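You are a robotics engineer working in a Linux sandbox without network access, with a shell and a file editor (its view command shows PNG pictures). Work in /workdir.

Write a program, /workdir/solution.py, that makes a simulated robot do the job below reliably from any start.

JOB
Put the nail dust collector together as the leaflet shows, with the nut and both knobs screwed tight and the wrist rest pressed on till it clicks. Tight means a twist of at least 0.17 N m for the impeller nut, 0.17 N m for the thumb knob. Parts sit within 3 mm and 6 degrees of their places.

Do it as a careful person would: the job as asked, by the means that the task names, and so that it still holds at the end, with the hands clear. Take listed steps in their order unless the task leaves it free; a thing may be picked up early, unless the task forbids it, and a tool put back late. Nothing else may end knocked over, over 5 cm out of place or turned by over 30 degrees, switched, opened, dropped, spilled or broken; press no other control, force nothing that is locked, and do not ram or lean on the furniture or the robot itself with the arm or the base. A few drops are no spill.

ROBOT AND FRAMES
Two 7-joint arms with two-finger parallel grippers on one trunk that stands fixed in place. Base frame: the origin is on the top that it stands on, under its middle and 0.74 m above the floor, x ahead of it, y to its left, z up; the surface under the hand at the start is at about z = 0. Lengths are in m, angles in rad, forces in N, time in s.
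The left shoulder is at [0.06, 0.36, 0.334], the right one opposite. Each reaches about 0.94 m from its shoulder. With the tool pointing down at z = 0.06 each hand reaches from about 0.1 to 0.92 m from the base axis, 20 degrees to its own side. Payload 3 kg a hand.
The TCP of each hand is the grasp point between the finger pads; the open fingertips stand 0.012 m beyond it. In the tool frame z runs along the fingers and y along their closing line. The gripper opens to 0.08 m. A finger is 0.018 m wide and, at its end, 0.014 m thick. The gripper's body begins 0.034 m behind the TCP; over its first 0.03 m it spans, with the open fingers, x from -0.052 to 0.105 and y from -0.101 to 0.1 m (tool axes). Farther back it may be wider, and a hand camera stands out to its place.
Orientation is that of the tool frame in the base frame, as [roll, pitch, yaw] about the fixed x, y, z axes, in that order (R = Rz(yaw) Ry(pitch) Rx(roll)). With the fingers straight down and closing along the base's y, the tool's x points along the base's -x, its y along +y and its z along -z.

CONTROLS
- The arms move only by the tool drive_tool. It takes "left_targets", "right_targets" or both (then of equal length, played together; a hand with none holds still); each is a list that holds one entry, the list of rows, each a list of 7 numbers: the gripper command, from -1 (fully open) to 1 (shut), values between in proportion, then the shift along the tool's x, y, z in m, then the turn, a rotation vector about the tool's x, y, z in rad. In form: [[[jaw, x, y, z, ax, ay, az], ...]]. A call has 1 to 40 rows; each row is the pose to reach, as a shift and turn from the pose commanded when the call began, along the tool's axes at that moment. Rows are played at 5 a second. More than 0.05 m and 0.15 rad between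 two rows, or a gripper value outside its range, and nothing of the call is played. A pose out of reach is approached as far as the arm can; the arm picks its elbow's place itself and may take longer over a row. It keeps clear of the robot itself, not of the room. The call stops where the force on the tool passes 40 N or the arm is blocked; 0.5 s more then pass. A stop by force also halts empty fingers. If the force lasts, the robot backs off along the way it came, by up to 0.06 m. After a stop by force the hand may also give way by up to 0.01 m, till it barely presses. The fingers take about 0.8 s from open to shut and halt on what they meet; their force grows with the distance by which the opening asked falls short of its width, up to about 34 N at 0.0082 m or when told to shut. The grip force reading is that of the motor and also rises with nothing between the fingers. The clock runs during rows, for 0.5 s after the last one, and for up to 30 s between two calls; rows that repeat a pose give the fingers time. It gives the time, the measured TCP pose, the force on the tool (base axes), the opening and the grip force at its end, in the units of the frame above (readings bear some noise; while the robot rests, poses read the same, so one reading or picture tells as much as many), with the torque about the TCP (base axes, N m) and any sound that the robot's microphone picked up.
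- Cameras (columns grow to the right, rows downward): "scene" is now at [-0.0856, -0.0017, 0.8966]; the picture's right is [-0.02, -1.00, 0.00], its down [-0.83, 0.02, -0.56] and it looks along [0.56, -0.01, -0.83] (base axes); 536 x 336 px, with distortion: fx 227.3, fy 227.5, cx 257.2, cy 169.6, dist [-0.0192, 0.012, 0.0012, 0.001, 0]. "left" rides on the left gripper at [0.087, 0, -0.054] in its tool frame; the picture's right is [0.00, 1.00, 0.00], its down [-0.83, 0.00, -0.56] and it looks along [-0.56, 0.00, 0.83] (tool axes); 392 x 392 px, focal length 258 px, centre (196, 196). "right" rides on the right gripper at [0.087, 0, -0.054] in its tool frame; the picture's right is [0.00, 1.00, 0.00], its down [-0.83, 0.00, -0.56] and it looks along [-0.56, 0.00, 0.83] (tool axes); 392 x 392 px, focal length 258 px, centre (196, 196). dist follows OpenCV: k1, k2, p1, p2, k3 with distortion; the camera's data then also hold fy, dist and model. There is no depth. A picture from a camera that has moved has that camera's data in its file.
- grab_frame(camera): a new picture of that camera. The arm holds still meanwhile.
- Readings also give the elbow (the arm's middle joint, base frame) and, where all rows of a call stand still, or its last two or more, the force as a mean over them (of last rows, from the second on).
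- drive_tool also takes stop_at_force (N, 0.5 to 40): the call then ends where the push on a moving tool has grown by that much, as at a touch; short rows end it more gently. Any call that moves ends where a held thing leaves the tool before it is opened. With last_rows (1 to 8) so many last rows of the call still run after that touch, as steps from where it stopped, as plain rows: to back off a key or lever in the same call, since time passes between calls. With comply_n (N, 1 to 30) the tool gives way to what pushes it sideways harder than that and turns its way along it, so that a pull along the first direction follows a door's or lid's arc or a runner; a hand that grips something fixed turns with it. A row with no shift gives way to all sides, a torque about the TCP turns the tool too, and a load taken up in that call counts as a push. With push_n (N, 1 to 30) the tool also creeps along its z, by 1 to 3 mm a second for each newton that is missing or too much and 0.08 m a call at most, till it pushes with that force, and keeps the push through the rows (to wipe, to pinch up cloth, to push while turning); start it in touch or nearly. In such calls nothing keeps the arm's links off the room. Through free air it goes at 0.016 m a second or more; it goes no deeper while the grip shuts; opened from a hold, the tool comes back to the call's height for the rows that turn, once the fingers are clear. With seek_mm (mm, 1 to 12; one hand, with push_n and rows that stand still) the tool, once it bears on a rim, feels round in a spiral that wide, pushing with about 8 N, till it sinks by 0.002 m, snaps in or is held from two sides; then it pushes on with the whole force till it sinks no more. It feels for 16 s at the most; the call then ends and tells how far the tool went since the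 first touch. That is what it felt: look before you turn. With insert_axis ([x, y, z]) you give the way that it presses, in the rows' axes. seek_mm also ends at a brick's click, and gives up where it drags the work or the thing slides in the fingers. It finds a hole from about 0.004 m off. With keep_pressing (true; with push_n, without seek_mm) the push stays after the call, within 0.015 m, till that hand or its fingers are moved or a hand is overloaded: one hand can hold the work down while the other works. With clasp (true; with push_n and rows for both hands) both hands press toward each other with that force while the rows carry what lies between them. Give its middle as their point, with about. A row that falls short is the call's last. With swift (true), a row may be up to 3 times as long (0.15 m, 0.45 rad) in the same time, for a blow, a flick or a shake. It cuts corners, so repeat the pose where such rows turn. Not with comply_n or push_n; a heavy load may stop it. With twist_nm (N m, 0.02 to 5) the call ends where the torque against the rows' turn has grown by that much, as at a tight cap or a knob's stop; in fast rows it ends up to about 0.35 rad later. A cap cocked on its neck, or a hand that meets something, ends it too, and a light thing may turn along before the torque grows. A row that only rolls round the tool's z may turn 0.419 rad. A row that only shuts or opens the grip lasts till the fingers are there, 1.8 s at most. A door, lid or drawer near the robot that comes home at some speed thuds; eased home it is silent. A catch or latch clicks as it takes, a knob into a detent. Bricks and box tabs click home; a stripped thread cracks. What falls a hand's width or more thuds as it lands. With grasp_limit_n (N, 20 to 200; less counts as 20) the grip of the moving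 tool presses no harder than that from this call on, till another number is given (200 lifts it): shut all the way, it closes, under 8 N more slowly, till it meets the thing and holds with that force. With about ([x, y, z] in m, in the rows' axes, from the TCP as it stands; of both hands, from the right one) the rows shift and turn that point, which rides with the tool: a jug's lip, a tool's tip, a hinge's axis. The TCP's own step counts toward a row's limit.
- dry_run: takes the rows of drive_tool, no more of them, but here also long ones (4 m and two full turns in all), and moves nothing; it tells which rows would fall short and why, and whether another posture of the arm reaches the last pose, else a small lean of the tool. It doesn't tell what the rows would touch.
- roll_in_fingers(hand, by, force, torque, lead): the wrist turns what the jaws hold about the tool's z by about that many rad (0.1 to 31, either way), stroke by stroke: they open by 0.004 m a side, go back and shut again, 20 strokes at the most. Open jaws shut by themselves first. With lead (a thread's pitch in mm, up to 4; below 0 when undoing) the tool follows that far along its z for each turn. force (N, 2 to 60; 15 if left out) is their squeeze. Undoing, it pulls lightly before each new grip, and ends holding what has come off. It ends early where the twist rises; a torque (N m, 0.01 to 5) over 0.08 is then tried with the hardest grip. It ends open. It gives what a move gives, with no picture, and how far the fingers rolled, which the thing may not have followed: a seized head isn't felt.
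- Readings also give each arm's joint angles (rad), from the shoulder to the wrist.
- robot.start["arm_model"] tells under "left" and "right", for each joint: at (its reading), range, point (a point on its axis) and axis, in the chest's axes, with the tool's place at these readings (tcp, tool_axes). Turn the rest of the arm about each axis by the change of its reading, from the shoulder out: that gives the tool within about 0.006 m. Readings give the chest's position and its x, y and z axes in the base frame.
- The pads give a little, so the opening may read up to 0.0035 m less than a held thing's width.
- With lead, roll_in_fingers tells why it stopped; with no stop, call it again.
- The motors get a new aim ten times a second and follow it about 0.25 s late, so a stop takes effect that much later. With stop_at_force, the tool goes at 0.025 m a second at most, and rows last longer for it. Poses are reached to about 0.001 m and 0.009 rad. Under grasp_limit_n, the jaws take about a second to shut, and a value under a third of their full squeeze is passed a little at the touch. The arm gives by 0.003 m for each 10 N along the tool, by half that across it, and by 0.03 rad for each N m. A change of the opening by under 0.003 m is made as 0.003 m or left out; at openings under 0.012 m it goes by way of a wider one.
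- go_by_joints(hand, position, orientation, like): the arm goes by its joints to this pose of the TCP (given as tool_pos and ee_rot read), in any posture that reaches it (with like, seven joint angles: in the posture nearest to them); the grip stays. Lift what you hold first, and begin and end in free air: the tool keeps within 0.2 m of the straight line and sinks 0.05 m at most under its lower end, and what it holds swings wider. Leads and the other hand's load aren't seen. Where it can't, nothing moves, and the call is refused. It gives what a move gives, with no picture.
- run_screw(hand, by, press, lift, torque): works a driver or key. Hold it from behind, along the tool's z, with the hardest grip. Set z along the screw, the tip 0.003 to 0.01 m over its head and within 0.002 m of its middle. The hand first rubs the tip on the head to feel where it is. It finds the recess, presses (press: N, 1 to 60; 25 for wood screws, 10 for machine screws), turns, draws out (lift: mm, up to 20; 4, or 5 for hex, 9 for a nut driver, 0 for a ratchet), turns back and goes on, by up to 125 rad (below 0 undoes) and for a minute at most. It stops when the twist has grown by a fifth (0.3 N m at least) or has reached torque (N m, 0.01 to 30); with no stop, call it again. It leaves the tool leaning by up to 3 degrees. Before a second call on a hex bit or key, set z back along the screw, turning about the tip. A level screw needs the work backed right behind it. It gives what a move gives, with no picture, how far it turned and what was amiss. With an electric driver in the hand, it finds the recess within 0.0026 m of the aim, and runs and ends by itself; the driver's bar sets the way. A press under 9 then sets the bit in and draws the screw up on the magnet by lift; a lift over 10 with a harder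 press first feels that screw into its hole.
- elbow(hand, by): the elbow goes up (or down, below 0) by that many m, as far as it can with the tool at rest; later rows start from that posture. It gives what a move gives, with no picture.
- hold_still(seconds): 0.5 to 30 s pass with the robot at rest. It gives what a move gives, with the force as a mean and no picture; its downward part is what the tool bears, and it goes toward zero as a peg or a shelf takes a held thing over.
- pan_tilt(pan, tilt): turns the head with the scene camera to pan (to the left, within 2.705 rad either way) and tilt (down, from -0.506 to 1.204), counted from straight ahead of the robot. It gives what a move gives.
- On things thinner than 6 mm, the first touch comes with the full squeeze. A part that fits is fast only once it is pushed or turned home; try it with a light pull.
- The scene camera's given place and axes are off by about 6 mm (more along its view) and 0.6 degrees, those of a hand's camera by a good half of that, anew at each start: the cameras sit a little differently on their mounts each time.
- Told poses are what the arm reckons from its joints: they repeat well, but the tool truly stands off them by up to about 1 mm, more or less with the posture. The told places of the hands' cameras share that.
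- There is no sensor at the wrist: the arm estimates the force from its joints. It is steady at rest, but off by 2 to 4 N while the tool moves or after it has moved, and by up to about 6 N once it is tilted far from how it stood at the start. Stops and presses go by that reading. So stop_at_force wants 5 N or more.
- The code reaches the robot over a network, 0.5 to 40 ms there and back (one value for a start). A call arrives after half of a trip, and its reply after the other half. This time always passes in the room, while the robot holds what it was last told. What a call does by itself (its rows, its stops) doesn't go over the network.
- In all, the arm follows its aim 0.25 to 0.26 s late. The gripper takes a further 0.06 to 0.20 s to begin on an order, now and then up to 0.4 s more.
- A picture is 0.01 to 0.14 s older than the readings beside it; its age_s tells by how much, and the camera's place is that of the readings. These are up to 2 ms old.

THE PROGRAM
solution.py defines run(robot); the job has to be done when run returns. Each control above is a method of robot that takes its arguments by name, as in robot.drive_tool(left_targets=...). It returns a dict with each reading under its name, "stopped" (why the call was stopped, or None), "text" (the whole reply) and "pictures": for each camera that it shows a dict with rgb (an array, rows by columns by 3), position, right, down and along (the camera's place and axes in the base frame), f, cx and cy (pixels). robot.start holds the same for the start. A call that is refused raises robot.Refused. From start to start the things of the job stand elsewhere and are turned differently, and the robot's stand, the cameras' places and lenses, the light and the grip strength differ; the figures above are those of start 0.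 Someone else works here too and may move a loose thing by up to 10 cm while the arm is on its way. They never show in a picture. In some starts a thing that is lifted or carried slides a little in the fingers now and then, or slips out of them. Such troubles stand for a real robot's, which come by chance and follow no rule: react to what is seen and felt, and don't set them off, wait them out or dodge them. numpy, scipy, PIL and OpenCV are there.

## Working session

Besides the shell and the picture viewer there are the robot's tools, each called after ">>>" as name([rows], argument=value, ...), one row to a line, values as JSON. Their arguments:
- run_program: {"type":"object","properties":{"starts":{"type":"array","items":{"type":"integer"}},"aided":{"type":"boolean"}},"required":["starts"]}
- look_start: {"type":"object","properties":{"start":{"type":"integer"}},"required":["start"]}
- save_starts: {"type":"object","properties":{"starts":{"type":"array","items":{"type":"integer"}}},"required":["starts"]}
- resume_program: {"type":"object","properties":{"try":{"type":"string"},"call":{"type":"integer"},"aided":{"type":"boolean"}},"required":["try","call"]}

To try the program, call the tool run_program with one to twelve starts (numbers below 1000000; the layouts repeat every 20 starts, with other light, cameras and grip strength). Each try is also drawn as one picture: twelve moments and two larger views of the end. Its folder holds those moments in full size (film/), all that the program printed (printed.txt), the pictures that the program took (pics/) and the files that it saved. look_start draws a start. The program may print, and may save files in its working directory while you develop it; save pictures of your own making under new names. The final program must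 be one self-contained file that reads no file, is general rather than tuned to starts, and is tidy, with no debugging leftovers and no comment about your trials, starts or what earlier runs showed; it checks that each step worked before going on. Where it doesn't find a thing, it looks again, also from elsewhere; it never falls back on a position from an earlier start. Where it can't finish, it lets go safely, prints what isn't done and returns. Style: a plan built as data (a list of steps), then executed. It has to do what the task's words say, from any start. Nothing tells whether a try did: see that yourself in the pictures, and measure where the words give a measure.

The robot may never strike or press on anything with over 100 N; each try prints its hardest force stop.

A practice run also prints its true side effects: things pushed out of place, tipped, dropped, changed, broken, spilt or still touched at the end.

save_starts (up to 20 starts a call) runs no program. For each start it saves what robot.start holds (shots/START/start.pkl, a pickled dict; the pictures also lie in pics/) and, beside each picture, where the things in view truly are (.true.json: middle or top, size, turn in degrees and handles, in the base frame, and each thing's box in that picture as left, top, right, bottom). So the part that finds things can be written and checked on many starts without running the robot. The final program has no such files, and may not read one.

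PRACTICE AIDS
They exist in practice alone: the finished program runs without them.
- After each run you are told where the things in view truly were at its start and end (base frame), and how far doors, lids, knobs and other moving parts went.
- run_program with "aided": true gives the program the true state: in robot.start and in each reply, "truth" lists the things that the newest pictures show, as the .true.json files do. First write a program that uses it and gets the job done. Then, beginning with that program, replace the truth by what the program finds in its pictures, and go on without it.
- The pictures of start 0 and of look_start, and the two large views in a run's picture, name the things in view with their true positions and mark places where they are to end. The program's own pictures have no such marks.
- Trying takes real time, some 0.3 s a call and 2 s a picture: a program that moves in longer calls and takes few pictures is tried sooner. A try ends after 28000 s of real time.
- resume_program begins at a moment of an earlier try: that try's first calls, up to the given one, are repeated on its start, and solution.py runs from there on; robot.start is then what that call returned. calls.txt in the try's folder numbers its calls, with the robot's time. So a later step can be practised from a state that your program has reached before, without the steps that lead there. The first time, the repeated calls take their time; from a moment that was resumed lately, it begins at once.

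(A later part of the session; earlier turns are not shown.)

```bash
cd /workdir && ls -la . dev src runs 2>/dev/null | head -100 && wc -l src/* solution.py && cat dev/build.sh
```

```text
.:
total 108
drwxr-xr-x 10 agent agent  4096 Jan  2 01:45 .
drwxr-xr-x 22 root  root   4096 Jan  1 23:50 ..
drwxr-xr-x  2 agent agent  4096 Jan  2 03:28 __pycache__
drwxr-xr-x  3 agent agent  4096 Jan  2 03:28 dev
drwxr-xr-x  2 agent agent  4096 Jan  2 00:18 pics
drwxr-xr-x 43 agent agent  4096 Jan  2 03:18 runs
drwxr-xr-x 22 agent agent  4096 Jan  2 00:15 shots
-rw-r--r--  1 agent agent 66902 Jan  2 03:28 solution.py
drwxr-xr-x  2 agent agent  4096 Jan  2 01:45 src
drwxr-xr-x  3 agent agent  4096 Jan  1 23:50 start0
drwxr-xr-x  2 agent agent  4096 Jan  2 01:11 sv

dev:
total 112
drwxr-xr-x  3 agent agent 4096 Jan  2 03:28 .
drwxr-xr-x 10 agent agent 4096 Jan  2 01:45 ..
-rwxr-xr-x  1 agent agent  203 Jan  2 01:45 build.sh
-rw-r--r--  1 agent agent  633 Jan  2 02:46 crops.py
-rw-r--r--  1 agent agent 2238 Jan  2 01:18 cs.py
-rw-r--r--  1 agent agent  657 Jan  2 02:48 d1.py
-rw-r--r--  1 agent agent  557 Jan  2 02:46 d2.py
-rw-r--r--  1 agent agent  551 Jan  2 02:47 d3.py
-rw-r--r--  1 agent agent 2422 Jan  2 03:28 full.py
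-rw-r--r--  1 agent agent 6714 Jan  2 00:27 geo.py
-rw-r--r--  1 agent agent 6881 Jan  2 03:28 layer.py
-rw-r--r--  1 agent agent 1216 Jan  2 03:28 lg.py
-rw-r--r--  1 agent agent 1296 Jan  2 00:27 m1.py
-rw-r--r--  1 agent agent 3792 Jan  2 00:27 m2.py
-rw-r--r--  1 agent agent  737 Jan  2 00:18 mont.py
-rw-r--r--  1 agent agent 1965 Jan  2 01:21 off.py
drwxr-xr-x  2 agent agent 4096 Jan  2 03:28 src_v1
-rw-r--r--  1 agent agent  906 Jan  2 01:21 t1.py
-rw-r--r--  1 agent agent 1910 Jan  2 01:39 t2.py
-rw-r--r--  1 agent agent 1359 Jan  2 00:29 x1.py
-rw-r--r--  1 agent agent 1474 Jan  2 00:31 x2.py
-rw-r--r--  1 agent agent 3380 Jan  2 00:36 x3.py
-rw-r--r--  1 agent agent 1209 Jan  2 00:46 x4.py
-rw-r--r--  1 agent agent  619 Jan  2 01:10 x5.py
-rw-r--r--  1 agent agent  615 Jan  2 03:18 x6.py
-rw-r--r--  1 agent agent 3149 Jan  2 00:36 xlib.py

runs:
total 172
drwxr-xr-x 43 agent agent 4096 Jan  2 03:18 .
drwxr-xr-x 10 agent agent 4096 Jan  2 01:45 ..
drwxr-xr-x  3 agent agent 4096 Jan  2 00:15 002_start1
drwxr-xr-x  4 agent agent 4096 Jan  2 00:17 003_start0
drwxr-xr-x  4 agent agent 4096 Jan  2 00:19 004_start0
drwxr-xr-x  4 agent agent 4096 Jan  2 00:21 005_start0
drwxr-xr-x  4 agent agent 4096 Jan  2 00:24 006_start0
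drwxr-xr-x  4 agent agent 4096 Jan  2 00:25 007_start0
drwxr-xr-x  4 agent agent 4096 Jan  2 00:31 008_start0
drwxr-xr-x  4 agent agent 4096 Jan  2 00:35 009_start0
drwxr-xr-x  4 agent agent 4096 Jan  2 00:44 010_start0
drwxr-xr-x  4 agent agent 4096 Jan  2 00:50 011_start0
drwxr-xr-x  4 agent agent 4096 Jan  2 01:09 012_start0
drwxr-xr-x  4 agent agent 4096 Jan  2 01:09 012_start1
drwxr-xr-x  4 agent agent 4096 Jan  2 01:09 012_start12
drwxr-xr-x  4 agent agent 4096 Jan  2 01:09 012_start17
drwxr-xr-x  4 agent agent 4096 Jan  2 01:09 012_start2
drwxr-xr-x  4 agent agent 4096 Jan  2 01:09 012_start3
drwxr-xr-x  4 agent agent 4096 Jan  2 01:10 012_start4
drwxr-xr-x  4 agent agent 4096 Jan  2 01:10 012_start5
drwxr-xr-x  4 agent agent 4096 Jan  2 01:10 012_start6
drwxr-xr-x  4 agent agent 4096 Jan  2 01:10 012_start7
drwxr-xr-x  4 agent agent 4096 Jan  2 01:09 012_start8
drwxr-xr-x  4 agent agent 4096 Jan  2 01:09 012_start9
drwxr-xr-x  4 agent agent 4096 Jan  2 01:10 013_start10
drwxr-xr-x  4 agent agent 4096 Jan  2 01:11 013_start11
drwxr-xr-x  4 agent agent 4096 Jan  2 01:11 013_start13
drwxr-xr-x  4 agent agent 4096 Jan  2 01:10 013_start14
drwxr-xr-x  4 agent agent 4096 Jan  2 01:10 013_start15
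drwxr-xr-x  4 agent agent 4096 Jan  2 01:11 013_start16
drwxr-xr-x  4 agent agent 4096 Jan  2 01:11 013_start18
drwxr-xr-x  4 agent agent 4096 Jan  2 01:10 013_start19
drwxr-xr-x  4 agent agent 4096 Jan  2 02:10 014_start1
drwxr-xr-x  4 agent agent 4096 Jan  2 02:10 014_start12
drwxr-xr-x  4 agent agent 4096 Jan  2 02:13 014_start2
drwxr-xr-x  4 agent agent 4096 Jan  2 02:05 014_start3
drwxr-xr-x  4 agent agent 4096 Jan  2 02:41 015_start1
drwxr-xr-x  4 agent agent 4096 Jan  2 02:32 015_start2
drwxr-xr-x  4 agent agent 4096 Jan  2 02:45 015_start3
drwxr-xr-x  4 agent agent 4096 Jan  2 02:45 015_start4
drwxr-xr-x  3 agent agent 4096 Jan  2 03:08 016_start4
drwxr-xr-x  4 agent agent 4096 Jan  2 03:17 017_start4
drwxr-xr-x  4 agent agent 4096 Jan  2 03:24 018_start4

src:
total 76
drwxr-xr-x  2 agent agent  4096 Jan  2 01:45 .
drwxr-xr-x 10 agent agent  4096 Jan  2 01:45 ..
-rw-r--r--  1 agent agent  6732 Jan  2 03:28 1_geometry.py
-rw-r--r--  1 agent agent  6275 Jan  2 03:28 2_things.py
-rw-r--r--  1 agent agent  9569 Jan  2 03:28 3_vision.py
-rw-r--r--  1 agent agent  7630 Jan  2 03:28 4_arm.py
-rw-r--r--  1 agent agent 29815 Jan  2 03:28 5_job.py
   171 src/1_geometry.py
   140 src/2_things.py
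   188 src/3_vision.py
   159 src/4_arm.py
   594 src/5_job.py
  1354 solution.py
  2606 total
#!/bin/sh
# build.sh [extra files]: join the sources (and practice layers) into solution.py
cd /workdir && cat src/[0-9]_*.py "$@" > solution.py && python3 -m py_compile solution.py && wc -l solution.py
```

```bash
cd /workdir && cat src/1_geometry* src/2_things*
```

```text
"""Put the nail dust collector together with two arms and their hand cameras.

Things are found in pictures from above and measured by fitting their edges in closer
ones. Each step of PLAN fetches a part, sets it on its seat, makes it fast and checks it;
a step that meets a setback begins again from what the cameras then show.

Lengths are in mm, angles in rad, and poses are 4 x 4 matrices.
"""
import copy
import itertools
from dataclasses import dataclass
from functools import lru_cache
from typing import Callable, Optional

import cv2
import numpy as np
from numpy.linalg import inv, norm
from scipy.spatial.transform import Rotation


class Setback(Exception):
    """Something did not go as it should; the step can be tried again."""


# ---------------------------------------------------------------- poses and shapes

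def shift(x=0.0, y=0.0, z=0.0):
    pose = np.eye(4)
    pose[:3, 3] = x, y, z
    return pose


def turn(x=0.0, y=0.0, z=0.0):
    """The pose that turns by this rotation vector."""
    pose = np.eye(4)
    pose[:3, :3] = Rotation.from_rotvec([x, y, z]).as_matrix()
    return pose


def frame(position, axes):
    pose = shift(*position)
    pose[:3, :3] = Rotation.from_matrix(axes).as_matrix()
    return pose


def apply(pose, points):
    return np.asarray(points, float) @ pose[:3, :3].T + pose[:3, 3]


def rotvec(pose):
    return Rotation.from_matrix(pose[:3, :3]).as_rotvec()


def tilt(pose):
    """The angle between the pose's z axis and that of its frame."""
    return np.arccos(np.clip(pose[2, 2], -1, 1))


def swing(pose):
    """The shortest turn that takes the frame's z axis to the pose's."""
    axis = np.array([-pose[1, 2], pose[0, 2], 0.0])
    return turn(*axis / norm(axis) * tilt(pose)) if norm(axis) > 1e-9 else turn(y=tilt(pose))


def heading(pose):
    """The turn about its own z axis that the pose has beside its swing."""
    return rotvec(inv(swing(pose)) @ pose)[2]


def level(pose):
    return shift(*pose[:3, 3]) @ turn(z=heading(pose))


def unit(vector):
    return vector / norm(vector)


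def around(count):
    return np.arange(count) * 2 * np.pi / count


def circle(z, diameter, x=0.0, y=0.0, corners=24):
    radius = diameter / 2 * (1 + (np.pi / corners) ** 2 / 3)
    angles = around(corners)
    return np.column_stack([x + radius * np.cos(angles), y + radius * np.sin(angles),
                            np.full(corners, z)])


def oblong(z, length, width, radius=0.0, x=0.0, y=0.0):
    """A level rectangle with rounded corners, anticlockwise."""
    points = []
    for quarter, (sx, sy) in enumerate(((1, 1), (-1, 1), (-1, -1), (1, -1))):
        for angle in (quarter + np.linspace(0, 1, 5 if radius else 1)) * np.pi / 2:
            points.append([x + sx * (length / 2 - radius) + radius * np.cos(angle),
                           y + sy * (width / 2 - radius) + radius * np.sin(angle), z])
    return np.array(points)


def rod(bottom, top, *args, **kwargs):
    return [circle(z, *args, **kwargs) for z in (bottom, top)]


def block(bottom, top, *args, **kwargs):
    return [oblong(z, *args, **kwargs) for z in (bottom, top)]


class Shape:
    """Convex solids less convex hollows, each a stack of rings, and lines on their faces."""

    def __init__(self, solids, hollows=(), lines=()):
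        up = np.array([0.0, 0.0, 1.0])
        self.solids, self.hollows, edges = [], [], []
        for number, rings in enumerate([*solids, *hollows]):
            rings = np.array(rings)
            ahead = np.roll(rings, -1, axis=1)
            sides = np.cross(ahead[:-1] - rings[:-1], rings[1:] - rings[:-1])
            sides /= norm(sides, axis=2, keepdims=True)
            normals = np.vstack([*sides, -up, up])
            offsets = (normals * np.vstack([*rings[:-1], rings[0, 0], rings[-1, 0]])).sum(1)
            if number >= len(solids):
                self.hollows.append((normals, offsets))
                continue
            self.solids.append((normals, offsets))
            cap = np.broadcast_to(up, rings[:1].shape)
            faces = np.concatenate([-cap, sides, cap])
            edges += [np.stack([rings, ahead, faces[:-1], faces[1:]], 2).reshape(-1, 4, 3),
                      np.stack([rings[:-1], rings[1:], np.roll(sides, 1, axis=1), sides],
                               2).reshape(-1, 4, 3)]
        for line in lines:
            cap = np.broadcast_to(up, line.shape)
            edges.append(np.stack([line, np.roll(line, -1, axis=0), cap, -cap], 1))
        self.start, self.end, self.face, self.next_face = np.vstack(edges).transpose(1, 0, 2)
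        self.middle = (self.start.min(0) + self.start.max(0)) / 2
        self.radius = norm(self.start - self.middle, axis=1).max()
        self.points = np.vstack([self.along(7)[0], np.unique(self.start, axis=0)])

    def along(self, spacing, chosen=slice(None)):
        """Points at this spacing along the chosen edges, and the edges' directions there."""
        start, run = self.start[chosen], (self.end - self.start)[chosen]
        length = norm(run, axis=1)
        reached = np.concatenate([[0], np.cumsum(length)])
        way = np.arange(spacing / 2, reached[-1], spacing)
        edge = np.searchsorted(reached, way) - 1
        direction = run[edge] / length[edge, None]
        return start[edge] + direction * (way - reached[edge])[:, None], direction

    def outline(self, eye, spacing):
        """Points and directions along the silhouettes, sharp edges and lines seen from eye."""
        facing = ((eye - self.start) * self.face).sum(1) > 0
        next_facing = ((eye - self.start) * self.next_face).sum(1) > 0
        sharp = (self.face * self.next_face).sum(1) < 0.5
        return self.along(spacing, (facing != next_facing) | (facing & sharp))

    def distance(self, points):
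        """About how far the points are outside the shape."""
        result = np.min([(points @ n.T - d).max(-1) for n, d in self.solids], axis=0)
        for normals, offsets in self.hollows:
            result = np.maximum(result, -(points @ normals[:-1].T - offsets[:-1]).max(-1))
        return result

    def hides(self, points, eye):
        """Whether the shape stands between each point and the eye."""
        thickness = np.zeros(len(points))
        for sign, bodies in ((1, self.solids), (-1, self.hollows)):
            for normals, offsets in bodies:
                rate = (eye - points) @ normals.T + 1e-9
                crossing = (offsets - 0.3 * sign - points @ normals.T) / rate
                enters = np.where(rate < 0, crossing, 0).max(1)
                leaves = np.where(rate > 0, crossing, 1).min(1)
                thickness += sign * np.maximum(leaves - enters, 0)
        return thickness * norm(eye - points, axis=1) > 0.2


# ---------------------------------------------------------------- the things of the job

@dataclass(eq=False)
class Kind:
    """A sort of thing. Its frame has the origin under its middle and z up, as assembled."""
    name: str
    shape: Shape
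    pattern: list = ()          # rings that mark it out from above; the first has its colour
    tint: Callable = None       # from brightness, redness and blueness to 'may be its colour'
    turns: int = 0              # how often it looks the same in a full turn; 0 if it is round
    grip: tuple = None          # how far down the fingers may reach, and the width there
    stem: tuple = None          # how far up they may reach from its foot, and the width there
    slack: float = 0.0          # how far along its x a grip may lie from the middle


@dataclass(eq=False)
class Thing:
    kind: Kind
    pose: np.ndarray
    support: float = 0.0        # the share of its edges that the pictures bear out
    score: float = 0.0          # the edges borne out, less a price for each one looked for
    seen_from: np.ndarray = None

    @property
    def middle(self):
        return apply(self.pose, self.kind.shape.middle)

    def distance(self, points):
        return self.kind.shape.distance(apply(inv(self.pose), points))

    def hides(self, points, eye):
        return self.kind.shape.hides(apply(inv(self.pose), points), apply(inv(self.pose), eye))

    def gap(self, other, limit=25):
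        """About how far apart the two things are, up to the limit."""
        for one, two in ((self, other), (other, self)):
            points = apply(one.pose, one.kind.shape.points)
            points = points[norm(points - two.middle, axis=1) < two.kind.shape.radius + limit]
            if len(points):
                limit = min(limit, two.distance(points).min())
        return limit


def grey(bright, red, blue):
    return (abs(blue) < 0.2) & (abs(red) < 0.16)


STUD, PEG_X, PEG_Y, DECK = 77.5, 50.0, -94.0, 60.0

HOUSING = Kind(
    'housing',
    Shape([block(5, 58, 184, 190, 14.7, y=-22) + [oblong(DECK, 180, 186, 12.7, y=-22)],
           rod(16, 47, 5, corners=8),
           *[rod(DECK, 75, 5, x=side * STUD, corners=8) for side in (1, -1)],
           *[block(DECK, 68, 8, 8, x=side * PEG_X, y=PEG_Y) for side in (1, -1)]],
          hollows=[block(54, DECK, 116, 116), rod(12, 54, 103.6)],
          lines=[oblong(58.5, 116, 116, 3), circle(54, 103.6, corners=48), circle(16, 40)]),
    [oblong(58, 184, 190, 14.7, y=-22), circle(58, 103.6, corners=48)], grey, turns=1)

LEAFLET = Kind(
    'leaflet', Shape([[oblong(0, 420, 193, y=96.5), oblong(265, 420, 10, y=128)]]),
    [oblong(0, 420, 60, y=30), oblong(0, 420, 1)], grey, turns=1)

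IMPELLER = Kind(
    'impeller', Shape([rod(0, 2, 92, corners=48), rod(2, 20, 28)], lines=[circle(20, 6.8)]),
    [circle(2, 92, corners=48)], lambda bright, red, blue: red + 0.6 * blue > 0.07,
    grip=(10.5, 28))

NUT = Kind('nut', Shape([rod(3, 15, 24.4), rod(0, 3, 13)], lines=[circle(0, 6)]),
           grip=(3.5, 24.4), stem=(11.5, 24.4))

KNOB = Kind('knob', Shape([rod(15, 27, 24.4), rod(0, 15, 13.3)], lines=[circle(0, 6)]),
            grip=(15, 24.4), stem=(13.5, 13.3))

SMALL = Kind('nut or knob', Shape([rod(0, 30, 32, corners=12)]), [circle(17, 24.4)],
             lambda bright, red, blue: bright > 0)

FILTER = Kind(
    'filter',
    Shape([block(0, 15.5, 114, 114, 3), block(15.5, 29, 35.6, 5.8)],
          lines=[oblong(15.5, 106.6, 50.4, y=side * 28.1) for side in (1, -1)]),
    [oblong(15.5, 114, 114), oblong(15.5, 106, 106)],
    lambda bright, red, blue: cv2.dilate(np.uint8(blue - red > 0.3), np.ones((21, 21))),
    turns=2, grip=(17.5, 5.8), slack=8)

GRILLE = Kind(
    'grille',
    Shape([block(0, 14, 127.5, 127.5, 5), block(14, 30, 55, 19, 3), block(0, 4, 178, 21, 4)],
          lines=[circle(4, 7, x=side * STUD) for side in (1, -1)]),
    [oblong(14, 127.5, 127.5, 5), *[oblong(14, 25, 21, x=side * 76.5) for side in (1, -1)]],
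    lambda bright, red, blue: (bright < 130) & (abs(blue) < 0.2),
    turns=2, grip=(17, 19.5), slack=15)

REST = Kind(
    'wrist rest',
    Shape([[oblong(0, 146, 30, 11.5), *block(2, 17.5, 150, 34, 13.5), oblong(22, 141, 25, 9)]]),
    [oblong(18, 150, 34, 13.5)], lambda bright, red, blue: (red < -0.08) & (red + blue < -0.13),
    turns=2, grip=(11.5, 34), slack=40)


@lru_cache(maxsize=None)
def finger(opening, side):
    inside = side * opening / 2
    return [block(-7, 12, 18, 14, y=inside + side * 7),
            [*block(-34, -22, 21, 17, y=inside + side * 18.5),
             oblong(-7, 18, 15, y=inside + side * 7.5)]]


@lru_cache(maxsize=None)
def hand(opening):
    """The fingers, the gripper's body, its camera and the wrist, in the tool frame."""
    return Kind('hand', Shape([*finger(opening, 1), *finger(opening, -1),
                               block(-110, -34, 60, 204), block(-80, -38, 26, 28, x=-41),
                               block(-85, -34, 78, 52, x=68), rod(-270, -110, 110, corners=8)]))


def resting_poses(guess, kind, stray):
    """The ways in which a part may lie where something was spotted; a stray at any height."""
    middle, leans = kind.shape.middle, [(0, 0)]
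    if kind.stem:
        leans += [(np.pi, 0), *itertools.product([np.pi / 2], around(8)),
                  *itertools.product([0.55, np.pi - 0.45], around(4))]
    elif kind is IMPELLER and stray:
        leans += itertools.product([0.6], around(8))
    sight = np.array([0, 0, 1]) if guess.seen_from is None else guess.seen_from - guess.middle
    rises = range(-30, 21, 10) if stray and guess.seen_from is not None else [0]
    return [Thing(kind, shift(*rise * sight / sight[2]) @ guess.pose
                  @ shift(z=12 if lean == np.pi / 2 else middle[2])
                  @ turn(z=yaw + quarter) @ turn(y=lean) @ shift(*-middle))
            for rise in rises for lean, yaw in leans
            for quarter in (around(4)[:2] if kind in (FILTER, GRILLE) else [0])]


def both_ways_up(thing, kind):
    """A nut or knob with its knurled head where this one has it, either way up."""
    head = thing.pose @ shift(z=2 * thing.kind.shape.middle[2] - 6)
    return [Thing(kind, head @ turn(y=angle) @ shift(z=6 - 2 * kind.shape.middle[2]))
            for angle in (0, np.pi)]
```

```bash
cd /workdir && cat src/3_vision* src/4_arm*
```

```text
# ---------------------------------------------------------------- pictures

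def camera_pose(picture):
    return frame(1000 * np.array(picture['position']),
                 np.column_stack([picture[axis] for axis in ('right', 'down', 'along')]))


class View:
    """A picture from a hand's camera."""

    def __init__(self, picture, arm):
        self.arm, self.told = arm, camera_pose(picture)
        self.held = [Thing(arm.load.kind, arm.pose @ arm.load.pose)] if arm.load else []
        self.rgb = cv2.GaussianBlur(picture['rgb'].astype(np.float32), (0, 0), 0.6)
        self.focal = picture['f']
        self.centre = np.array([picture['cx'], picture['cy']]) - 0.5
        self.free = np.zeros(self.rgb.shape[:2], np.float32)
        self.free[1:-8, 1:-1] = 1
        for solid in finger(round(arm.opening), 1) + finger(round(arm.opening), -1):
            corners = self.project(apply(arm.pose, np.vstack(solid)))
            cv2.fillConvexPoly(self.free, cv2.convexHull(np.int32(corners)), 0)
        self.free = cv2.erode(self.free, np.ones((7, 7)))

    def in_tool_frame(self):
        view = copy.copy(self)
        view.told, view.held = self.arm.eye, []
        return view

    @property
    def camera(self):
        return self.told @ self.arm.mount

    def project(self, points):
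        local = apply(inv(self.camera), points)
        return local[..., :2] / np.maximum(local[..., 2:], 1) * self.focal + self.centre

    def read(self, pixels, image=None):
        """The picture (or an image that goes with it) at a 2-D array of pixel positions."""
        return cv2.remap(self.rgb if image is None else image, np.float32(pixels), None,
                         cv2.INTER_CUBIC)

    def nearest_edges(self, pixels, normals, reach):
        """How far along each normal the nearest clear edge lies, and how clear it is (0 to 1)."""
        steps = np.arange(-reach - 1, reach + 1.01, 0.5)
        line = pixels[:, None] + steps[:, None] * normals[:, None]
        aside = normals[:, None, ::-1] * [-1, 1]
        before, on, after = (np.log(self.read(line + k * aside).clip(0) + 30) for k in (-1, 0, 1))
        profile = (before + on + after) / 3
        across = norm(profile[:, 2:] - profile[:, :-2], axis=2)
        lengthwise = norm(after - before, axis=2)[:, 1:-1] / 2
        low, middle, high = across[:, :-2], across[:, 1:-1], across[:, 2:]
        peak = (middle > low) & (middle >= high) & (middle > 1.2 * lengthwise[:, 1:-1])
        merit = peak * np.sqrt(middle) * np.exp(-1.4 * (steps[2:-2] / reach) ** 2)
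        best = np.arange(len(pixels)), merit.argmax(1)
        bend = np.minimum(low[best] - 2 * middle[best] + high[best], -1e-6)
        offset = steps[2:-2][best[1]] + (0.25 * (low[best] - high[best]) / bend).clip(-0.5, 0.5)
        return offset, peak[best] * np.clip((middle[best] - 0.02) / 0.05, 0, 1)


def spot(kind, view, height, yaws):
    """The likeliest places, with one of these yaws, of a thing that stands at this height.

    The picture is turned into a map of the plane of the kind's pattern, and the pattern is laid
    on the map's edges and colours everywhere.
    """
    cell, size = (2.4, 300) if kind.turns else (1.5, 480)
    corner = view.camera[:2, 3] - cell * size / 2
    grid = corner + cell * np.dstack(np.meshgrid(np.arange(size), np.arange(size)))
    plane = height + kind.pattern[0][0, 2]
    pixels = view.project(np.dstack([grid, np.full((size, size), plane)]))
    rgb, free = view.read(pixels).clip(0), view.read(pixels, view.free) > 0.9
    light = np.log(rgb + 30)
    slope = cv2.Sobel(light, -1, 1, 0) / 8 + 1j * cv2.Sobel(light, -1, 0, 1) / 8
    edges = free * (slope ** 2).sum(2) / ((abs(slope) ** 2).sum(2) + 0.03 ** 2)
    colour = np.log(cv2.GaussianBlur(rgb, (0, 0), 0.7) + 8)
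    tinted = free * np.float32(kind.tint(rgb[..., 1], colour[..., 0] - colour[..., 1],
                                         colour[..., 2] - colour[..., 1]))
    points, directions = Shape([], lines=kind.pattern).along(cell / 2)
    half = int(norm(points[:, :2], axis=1).max() / cell) + 2
    merits = []
    for yaw in yaws:
        stencil, area = np.zeros((2 * half + 1,) * 2, complex), np.zeros((2 * half + 1,) * 2)
        column, row = np.int32(apply(turn(z=yaw), points)[:, :2] / cell + half + 0.5).T
        across = np.exp(1j * yaw) * (directions[:, 1] - 1j * directions[:, 0])
        np.add.at(stencil, (row, column), across ** 2 / len(points))
        ring = apply(turn(z=yaw), kind.pattern[0])[:, :2] / cell + half + 0.5
        cv2.fillConvexPoly(area, np.int32(ring), 1)
        real, imag, fill = (
            cv2.filter2D(np.float32(image), -1, np.float32(kernel), borderType=cv2.BORDER_CONSTANT)
            for image, kernel in ((edges.real, stencil.real), (edges.imag, stencil.imag),
                                  (tinted, area / area.sum())))
        merits.append((real + imag) * (0.2 + 0.8 * fill))
    merit, best = np.max(merits, 0), np.argmax(merits, 0)
    peaks = np.nonzero((merit == cv2.dilate(merit, np.ones((9, 9)))) & (merit > 0.25))
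    return [Thing(kind, shift(*grid[at], height) @ turn(z=yaws[best[at]]), score=merit[at],
                  seen_from=view.camera[:3, 3]) for at in zip(*peaks)]


def match(thing, view, others, reach):
    """Pair the thing's visible edge points with edges in the picture.

    Gives the points, how far each lies from its edge in pixels, how that changes as the point
    moves, and how clear the edge is.
    """
    camera, shape = view.camera, thing.kind.shape
    eye = camera[:3, 3]
    points, directions = shape.outline(apply(inv(thing.pose), eye), max(1.2, shape.radius / 40))
    points, directions = apply(thing.pose, points), directions @ thing.pose[:3, :3].T
    pixels = view.project(points)
    seen = view.read(pixels[None].clip(-9, 999), view.free)[0] > 0.9
    for other in [thing, *others, *view.held]:
        seen[seen] = ~other.hides(points[seen], eye)
    points, pixels = points[seen], pixels[seen]
    if not seen.any():
        return points, np.zeros(0), points, np.zeros(0)
    normals = (view.project(points + directions[seen]) - pixels)[:, ::-1] * [1, -1]
    normals /= norm(normals, axis=1, keepdims=True) + 1e-9
    offset, clearness = view.nearest_edges(pixels, normals, reach)
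    depth = (points - eye) @ camera[:3, 2]
    slope = np.column_stack([view.focal * normals, -((pixels - view.centre) * normals).sum(1)])
    return points, offset, slope @ camera[:3, :3].T / depth[:, None], clearness


FREE = (50, 50, 50, 1, 1, 1)            # how far a fit may go along and about a thing's axes
UPRIGHT = (50, 50, 50, 0, 0, 1)
STANDING = (50, 50, 0, 0, 0, 1)
COARSE, FINE = (12, 8, 6, 4, 3, 2, 2), (4, 3, 2, 2)     # how far edges are sought, in pixels


def fit(guess, views, others=(), freedom=FREE, reaches=COARSE, calibrate=False):
    """Move a thing till its edges lie on those in the pictures; no reaches only rates it.

    With calibrate, the mount of the camera that took the pictures is corrected too.
    """
    thing = Thing(guess.kind, guess.pose)
    shape = thing.kind.shape
    others = [other for other in others if norm(other.middle - thing.middle)
              < other.kind.shape.radius + shape.radius + 40]
    scale = np.array([*freedom, *np.repeat([6, 0.012], 3) * calibrate], float)
    scale[5] *= thing.kind.turns > 0
    moved = np.zeros(12)
    for reach in reaches:
        rows, offsets, clear = [], [], []
        for view in views:
            points, offset, slope, clearness = match(thing, view, others, reach)
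            axes, camera = thing.pose[:3, :3], view.camera
            rows.append(scale * np.hstack([
                slope @ axes, np.cross(points - thing.middle, slope) @ axes,
                -slope @ camera[:3, :3], -np.cross(points - camera[:3, 3], slope) @ camera[:3, :3]]))
            offsets.append(offset)
            clear.append(clearness)
        rows, offsets, clear = np.vstack(rows), np.concatenate(offsets), np.concatenate(clear)
        step = np.zeros(12)
        for spread in reach * np.array([1, 0.5, 0.3, 0.25, 0.25]):
            weighted = rows.T * clear / (1 + ((offsets - rows @ step) / spread) ** 2) / spread ** 2
            step = np.linalg.solve(weighted @ rows + 8 * np.eye(12), weighted @ offsets - 8 * moved)
        moved += step
        step *= scale
        thing.pose = (thing.pose @ shift(*shape.middle + step[:3]) @ turn(*step[3:6])
                      @ shift(*-shape.middle))
        if calibrate:
            views[0].arm.mount = views[0].arm.mount @ shift(*step[6:9]) @ turn(*step[9:])
    borne_out = []
    for view in views:
        _, offset, slope, clearness = match(thing, view, others, 2)
        borne_out.append(clearness * np.exp(-offset ** 2 / (1 + (0.5 * norm(slope, axis=1)) ** 2)))
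    borne_out = np.concatenate(borne_out)
    thing.support = borne_out.sum() / (len(borne_out) + 10)
    thing.score = (borne_out - 0.35).sum()
    return thing


def best_fit(guesses, *args, **kwargs):
    return max((fit(guess, *args, **kwargs) for guess in guesses), key=lambda thing: thing.score)


def shade(thing, views, others):
    """How bright the darker parts of a thing are beside the pictures as a whole."""
    shades = []
    for view in views:
        points = match(thing, view, others, 2)[0]
        if len(points) > 20:
            inside = view.project(thing.middle + 0.7 * (points - thing.middle))
            shades.append(np.percentile(view.read(inside[None])[..., 1], 30)
                          / np.median(view.rgb[..., 1]))
    return min(shades, default=1.0)


# ---------------------------------------------------------------- the arms

DOWN = turn(y=np.pi)            # the tool points down, its camera on the side of the frame's -x
TOUCH = 7                       # N; a push that has grown by this much is a touch


class Arm:
    """One arm: where it is, what it holds, and how it moves."""

    def __init__(self, robot, side):
        self.robot, self.side, self.sign = robot, side, 1 if side == 'left' else -1
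        model = robot.start['arm_model'][side]
        self.shoulder = 1000 * (np.array(model['point'][0]) + robot.start['chest position'])
        self.roll_range = model['range'][6]
        self.jaw = -1.0
        self.load = None            # the Thing in the fingers, in the tool frame
        self.width = 0.0            # the opening at which it was gripped
        self.home = None            # the pose of the tool at which it can be put back
        self.lost_at = None         # where a load last slipped out
        self.sounds = []            # what was heard while it moved
        self.mount = np.eye(4)      # from the camera's told pose to its true one
        self.note(robot.start)
        self.aim = self.pose        # the pose last commanded
        self.eyes = [inv(self.pose) @ camera_pose(robot.start['pictures'][side])]

    @property
    def eye(self):
        """The camera's told pose in the tool frame."""
        mean = np.mean(self.eyes, axis=0)
        return frame(mean[:3, 3], mean[:3, :3])

    def note(self, reply):
        """Take in the readings of a reply."""
        position, angles, opening, elbow, self.force, self.moment = (
            np.array(reply[f'{self.side}_{name}'])
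            for name in ('tool_pos', 'ee_rot', 'gripper_width', 'elbow', 'ft_force', 'moment'))
        self.pose = frame(1000 * position, Rotation.from_euler('xyz', angles).as_matrix())
        self.opening, self.elbow = 1000 * float(opening), 1000 * elbow
        self.sounds += [line for line in reply['text'].splitlines() if line.startswith('heard')]
        if reply['stopped']:
            self.aim = self.pose
        if self.load and self.opening < self.width - 3:
            name, self.load, self.lost_at = self.load.kind.name, None, self.pose[:3, 3]
            raise Setback(f'the {name} slipped out of the fingers')
        return reply

    def order(self, control, **arguments):
        """Call a control that moves this arm; gives its reply."""
        try:
            return getattr(self.robot, control)(**arguments)
        except self.robot.Refused as refusal:
            raise Setback(f'the {self.side} arm refused: {refusal}') from refusal

    def look(self):
        picture = self.robot.grab_frame(camera=self.side)['pictures'][self.side]
        self.eyes.append(inv(self.pose) @ camera_pose(picture))
        return View(picture, self)

    def posture(self, pose):
        """About where wrist and elbow lie for a pose of the tool, and the last joint's angle."""
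        wrist = hub = apply(pose, [0, 0, -207])
        for _ in range(2):
            reach = wrist - self.shoulder
            ahead, length = unit(reach), norm(reach)
            along = min((327 ** 2 - 393 ** 2 + length ** 2) / (2 * length), 327)
            elbow = (self.shoulder + along * ahead
                     + np.sqrt(max(327 ** 2 - along ** 2, 0)) * unit([0, 0, 1] - ahead[2] * ahead))
            back = unit((elbow - hub) @ pose[:3, :2])
            wrist = hub + 88 * pose[:3, :2] @ back
        lowest = np.mean(self.roll_range) - np.pi
        return wrist, elbow, (self.sign * np.arctan2(back[1], back[0]) - lowest) % (2 * np.pi) + lowest

    def roll(self, pose):
        return self.posture(pose)[2]

    def reaches(self, pose):
        wrist, _, roll = self.posture(pose)
        return (self.roll_range[0] + 0.45 < roll < self.roll_range[1] - 0.45
                and norm(wrist - self.shoulder) < 705)

    def path(self, start, goal, step):
        """Poses on a line from start to goal, rolling the way that the last joint allows."""
        change = inv(start) @ goal
        lean, roll = rotvec(swing(change)), heading(change)
        allowed = self.sign * (self.roll(start) - self.roll(goal))
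        roll += 2 * np.pi * round((allowed - roll) / (2 * np.pi))
        count = 1 + int(max(norm(change[:3, 3]) / step, (norm(lean) + abs(roll)) / 0.14))
        return [start @ shift(*part * change[:3, 3]) @ turn(*part * lean) @ turn(z=part * roll)
                for part in np.arange(1, count + 1) / count]

    def drive(self, poses, **options):
        """One call that plays these poses; gives its reply."""
        rows = [[self.jaw, *(change[:3, 3] / 1000).tolist(), *rotvec(change).tolist()]
                for change in inv(self.aim) @ np.array(poses)]
        reply = self.order('drive_tool', **{self.side + '_targets': [rows]}, **options)
        self.aim = poses[-1]
        return self.note(reply)

    def move(self, goal):
        """Go through free air and come to rest."""
        poses = self.path(self.aim, goal, 40) + [goal]
        for first in range(0, len(poses), 20):
            reply = self.drive(poses[first:first + 20])
            if reply['stopped']:
                raise Setback(f"the {self.side} arm was stopped: {reply['stopped']}")
        miss = inv(goal) @ self.pose
        if norm(miss[:3, 3]) > 2 or norm(rotvec(miss)) > 0.02:
            self.aim = self.pose
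        if norm(miss[:3, 3]) > 12 or norm(rotvec(miss)) > 0.12:
            raise Setback(f'the {self.side} arm fell short of its goal')

    def back_off(self):
        """Lift the tool off whatever it may be touching."""
        if self.pose[2, 3] < 130:
            self.drive([shift(z=rise) @ self.aim for rise in (20, 40, 40)])
            self.aim = self.pose

    def raise_elbow(self):
        """Bring the elbow back to the top of its circle if it has wandered off."""
        highest = self.posture(self.pose)[1]
        if norm(highest - self.elbow) > 90:
            rise = float(highest[2] - self.elbow[2]) / 1000
            self.note(self.order('elbow', hand=self.side, by=max(rise, 0.01)))

    def feel(self, goal, step=2.0):
        """Go slowly toward a pose; gives whether the tool touched something."""
        poses = self.path(self.aim, goal, step)
        return any(self.drive(poses[first:first + 40], stop_at_force=TOUCH)['stopped']
                   for first in range(0, len(poses), 40))

    def creep(self, goal, way, gaps=(9, 5, 2, 0)):
        """Come to a pose along a direction, closing in on that line; gives whether it touched."""
        trim = np.eye(4)
        for gap in gaps:
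            target = shift(*-gap * np.array(way)) @ goal
            if self.feel(target @ trim, step=4):
                return True
            miss = inv(self.pose) @ target
            trim = trim @ shift(*0.7 * miss[:2, 3]) @ turn(*0.5 * rotvec(miss))
        return False

    def open_to(self, opening):
        self.load, self.jaw = None, float(np.clip(1 - opening / 40, -1, 1))
        self.drive([self.aim] * 2)

    def shut(self):
        self.jaw = 1.0
        self.drive([self.aim] * 2)

    def roll_in_fingers(self, width, **arguments):
        """Turn a thing of this width stroke by stroke; gives whether its twist ended that."""
        reply = self.note(self.order('roll_in_fingers', hand=self.side, **arguments))
        self.aim, self.jaw = self.pose, float(np.clip(1 - self.opening / 40, -1, 1))
        if self.opening < width - 3:
            self.open_to(width + 12)
            raise Setback('the fingers found nothing to turn')
        return 'rose to the torque' in reply['text']
```

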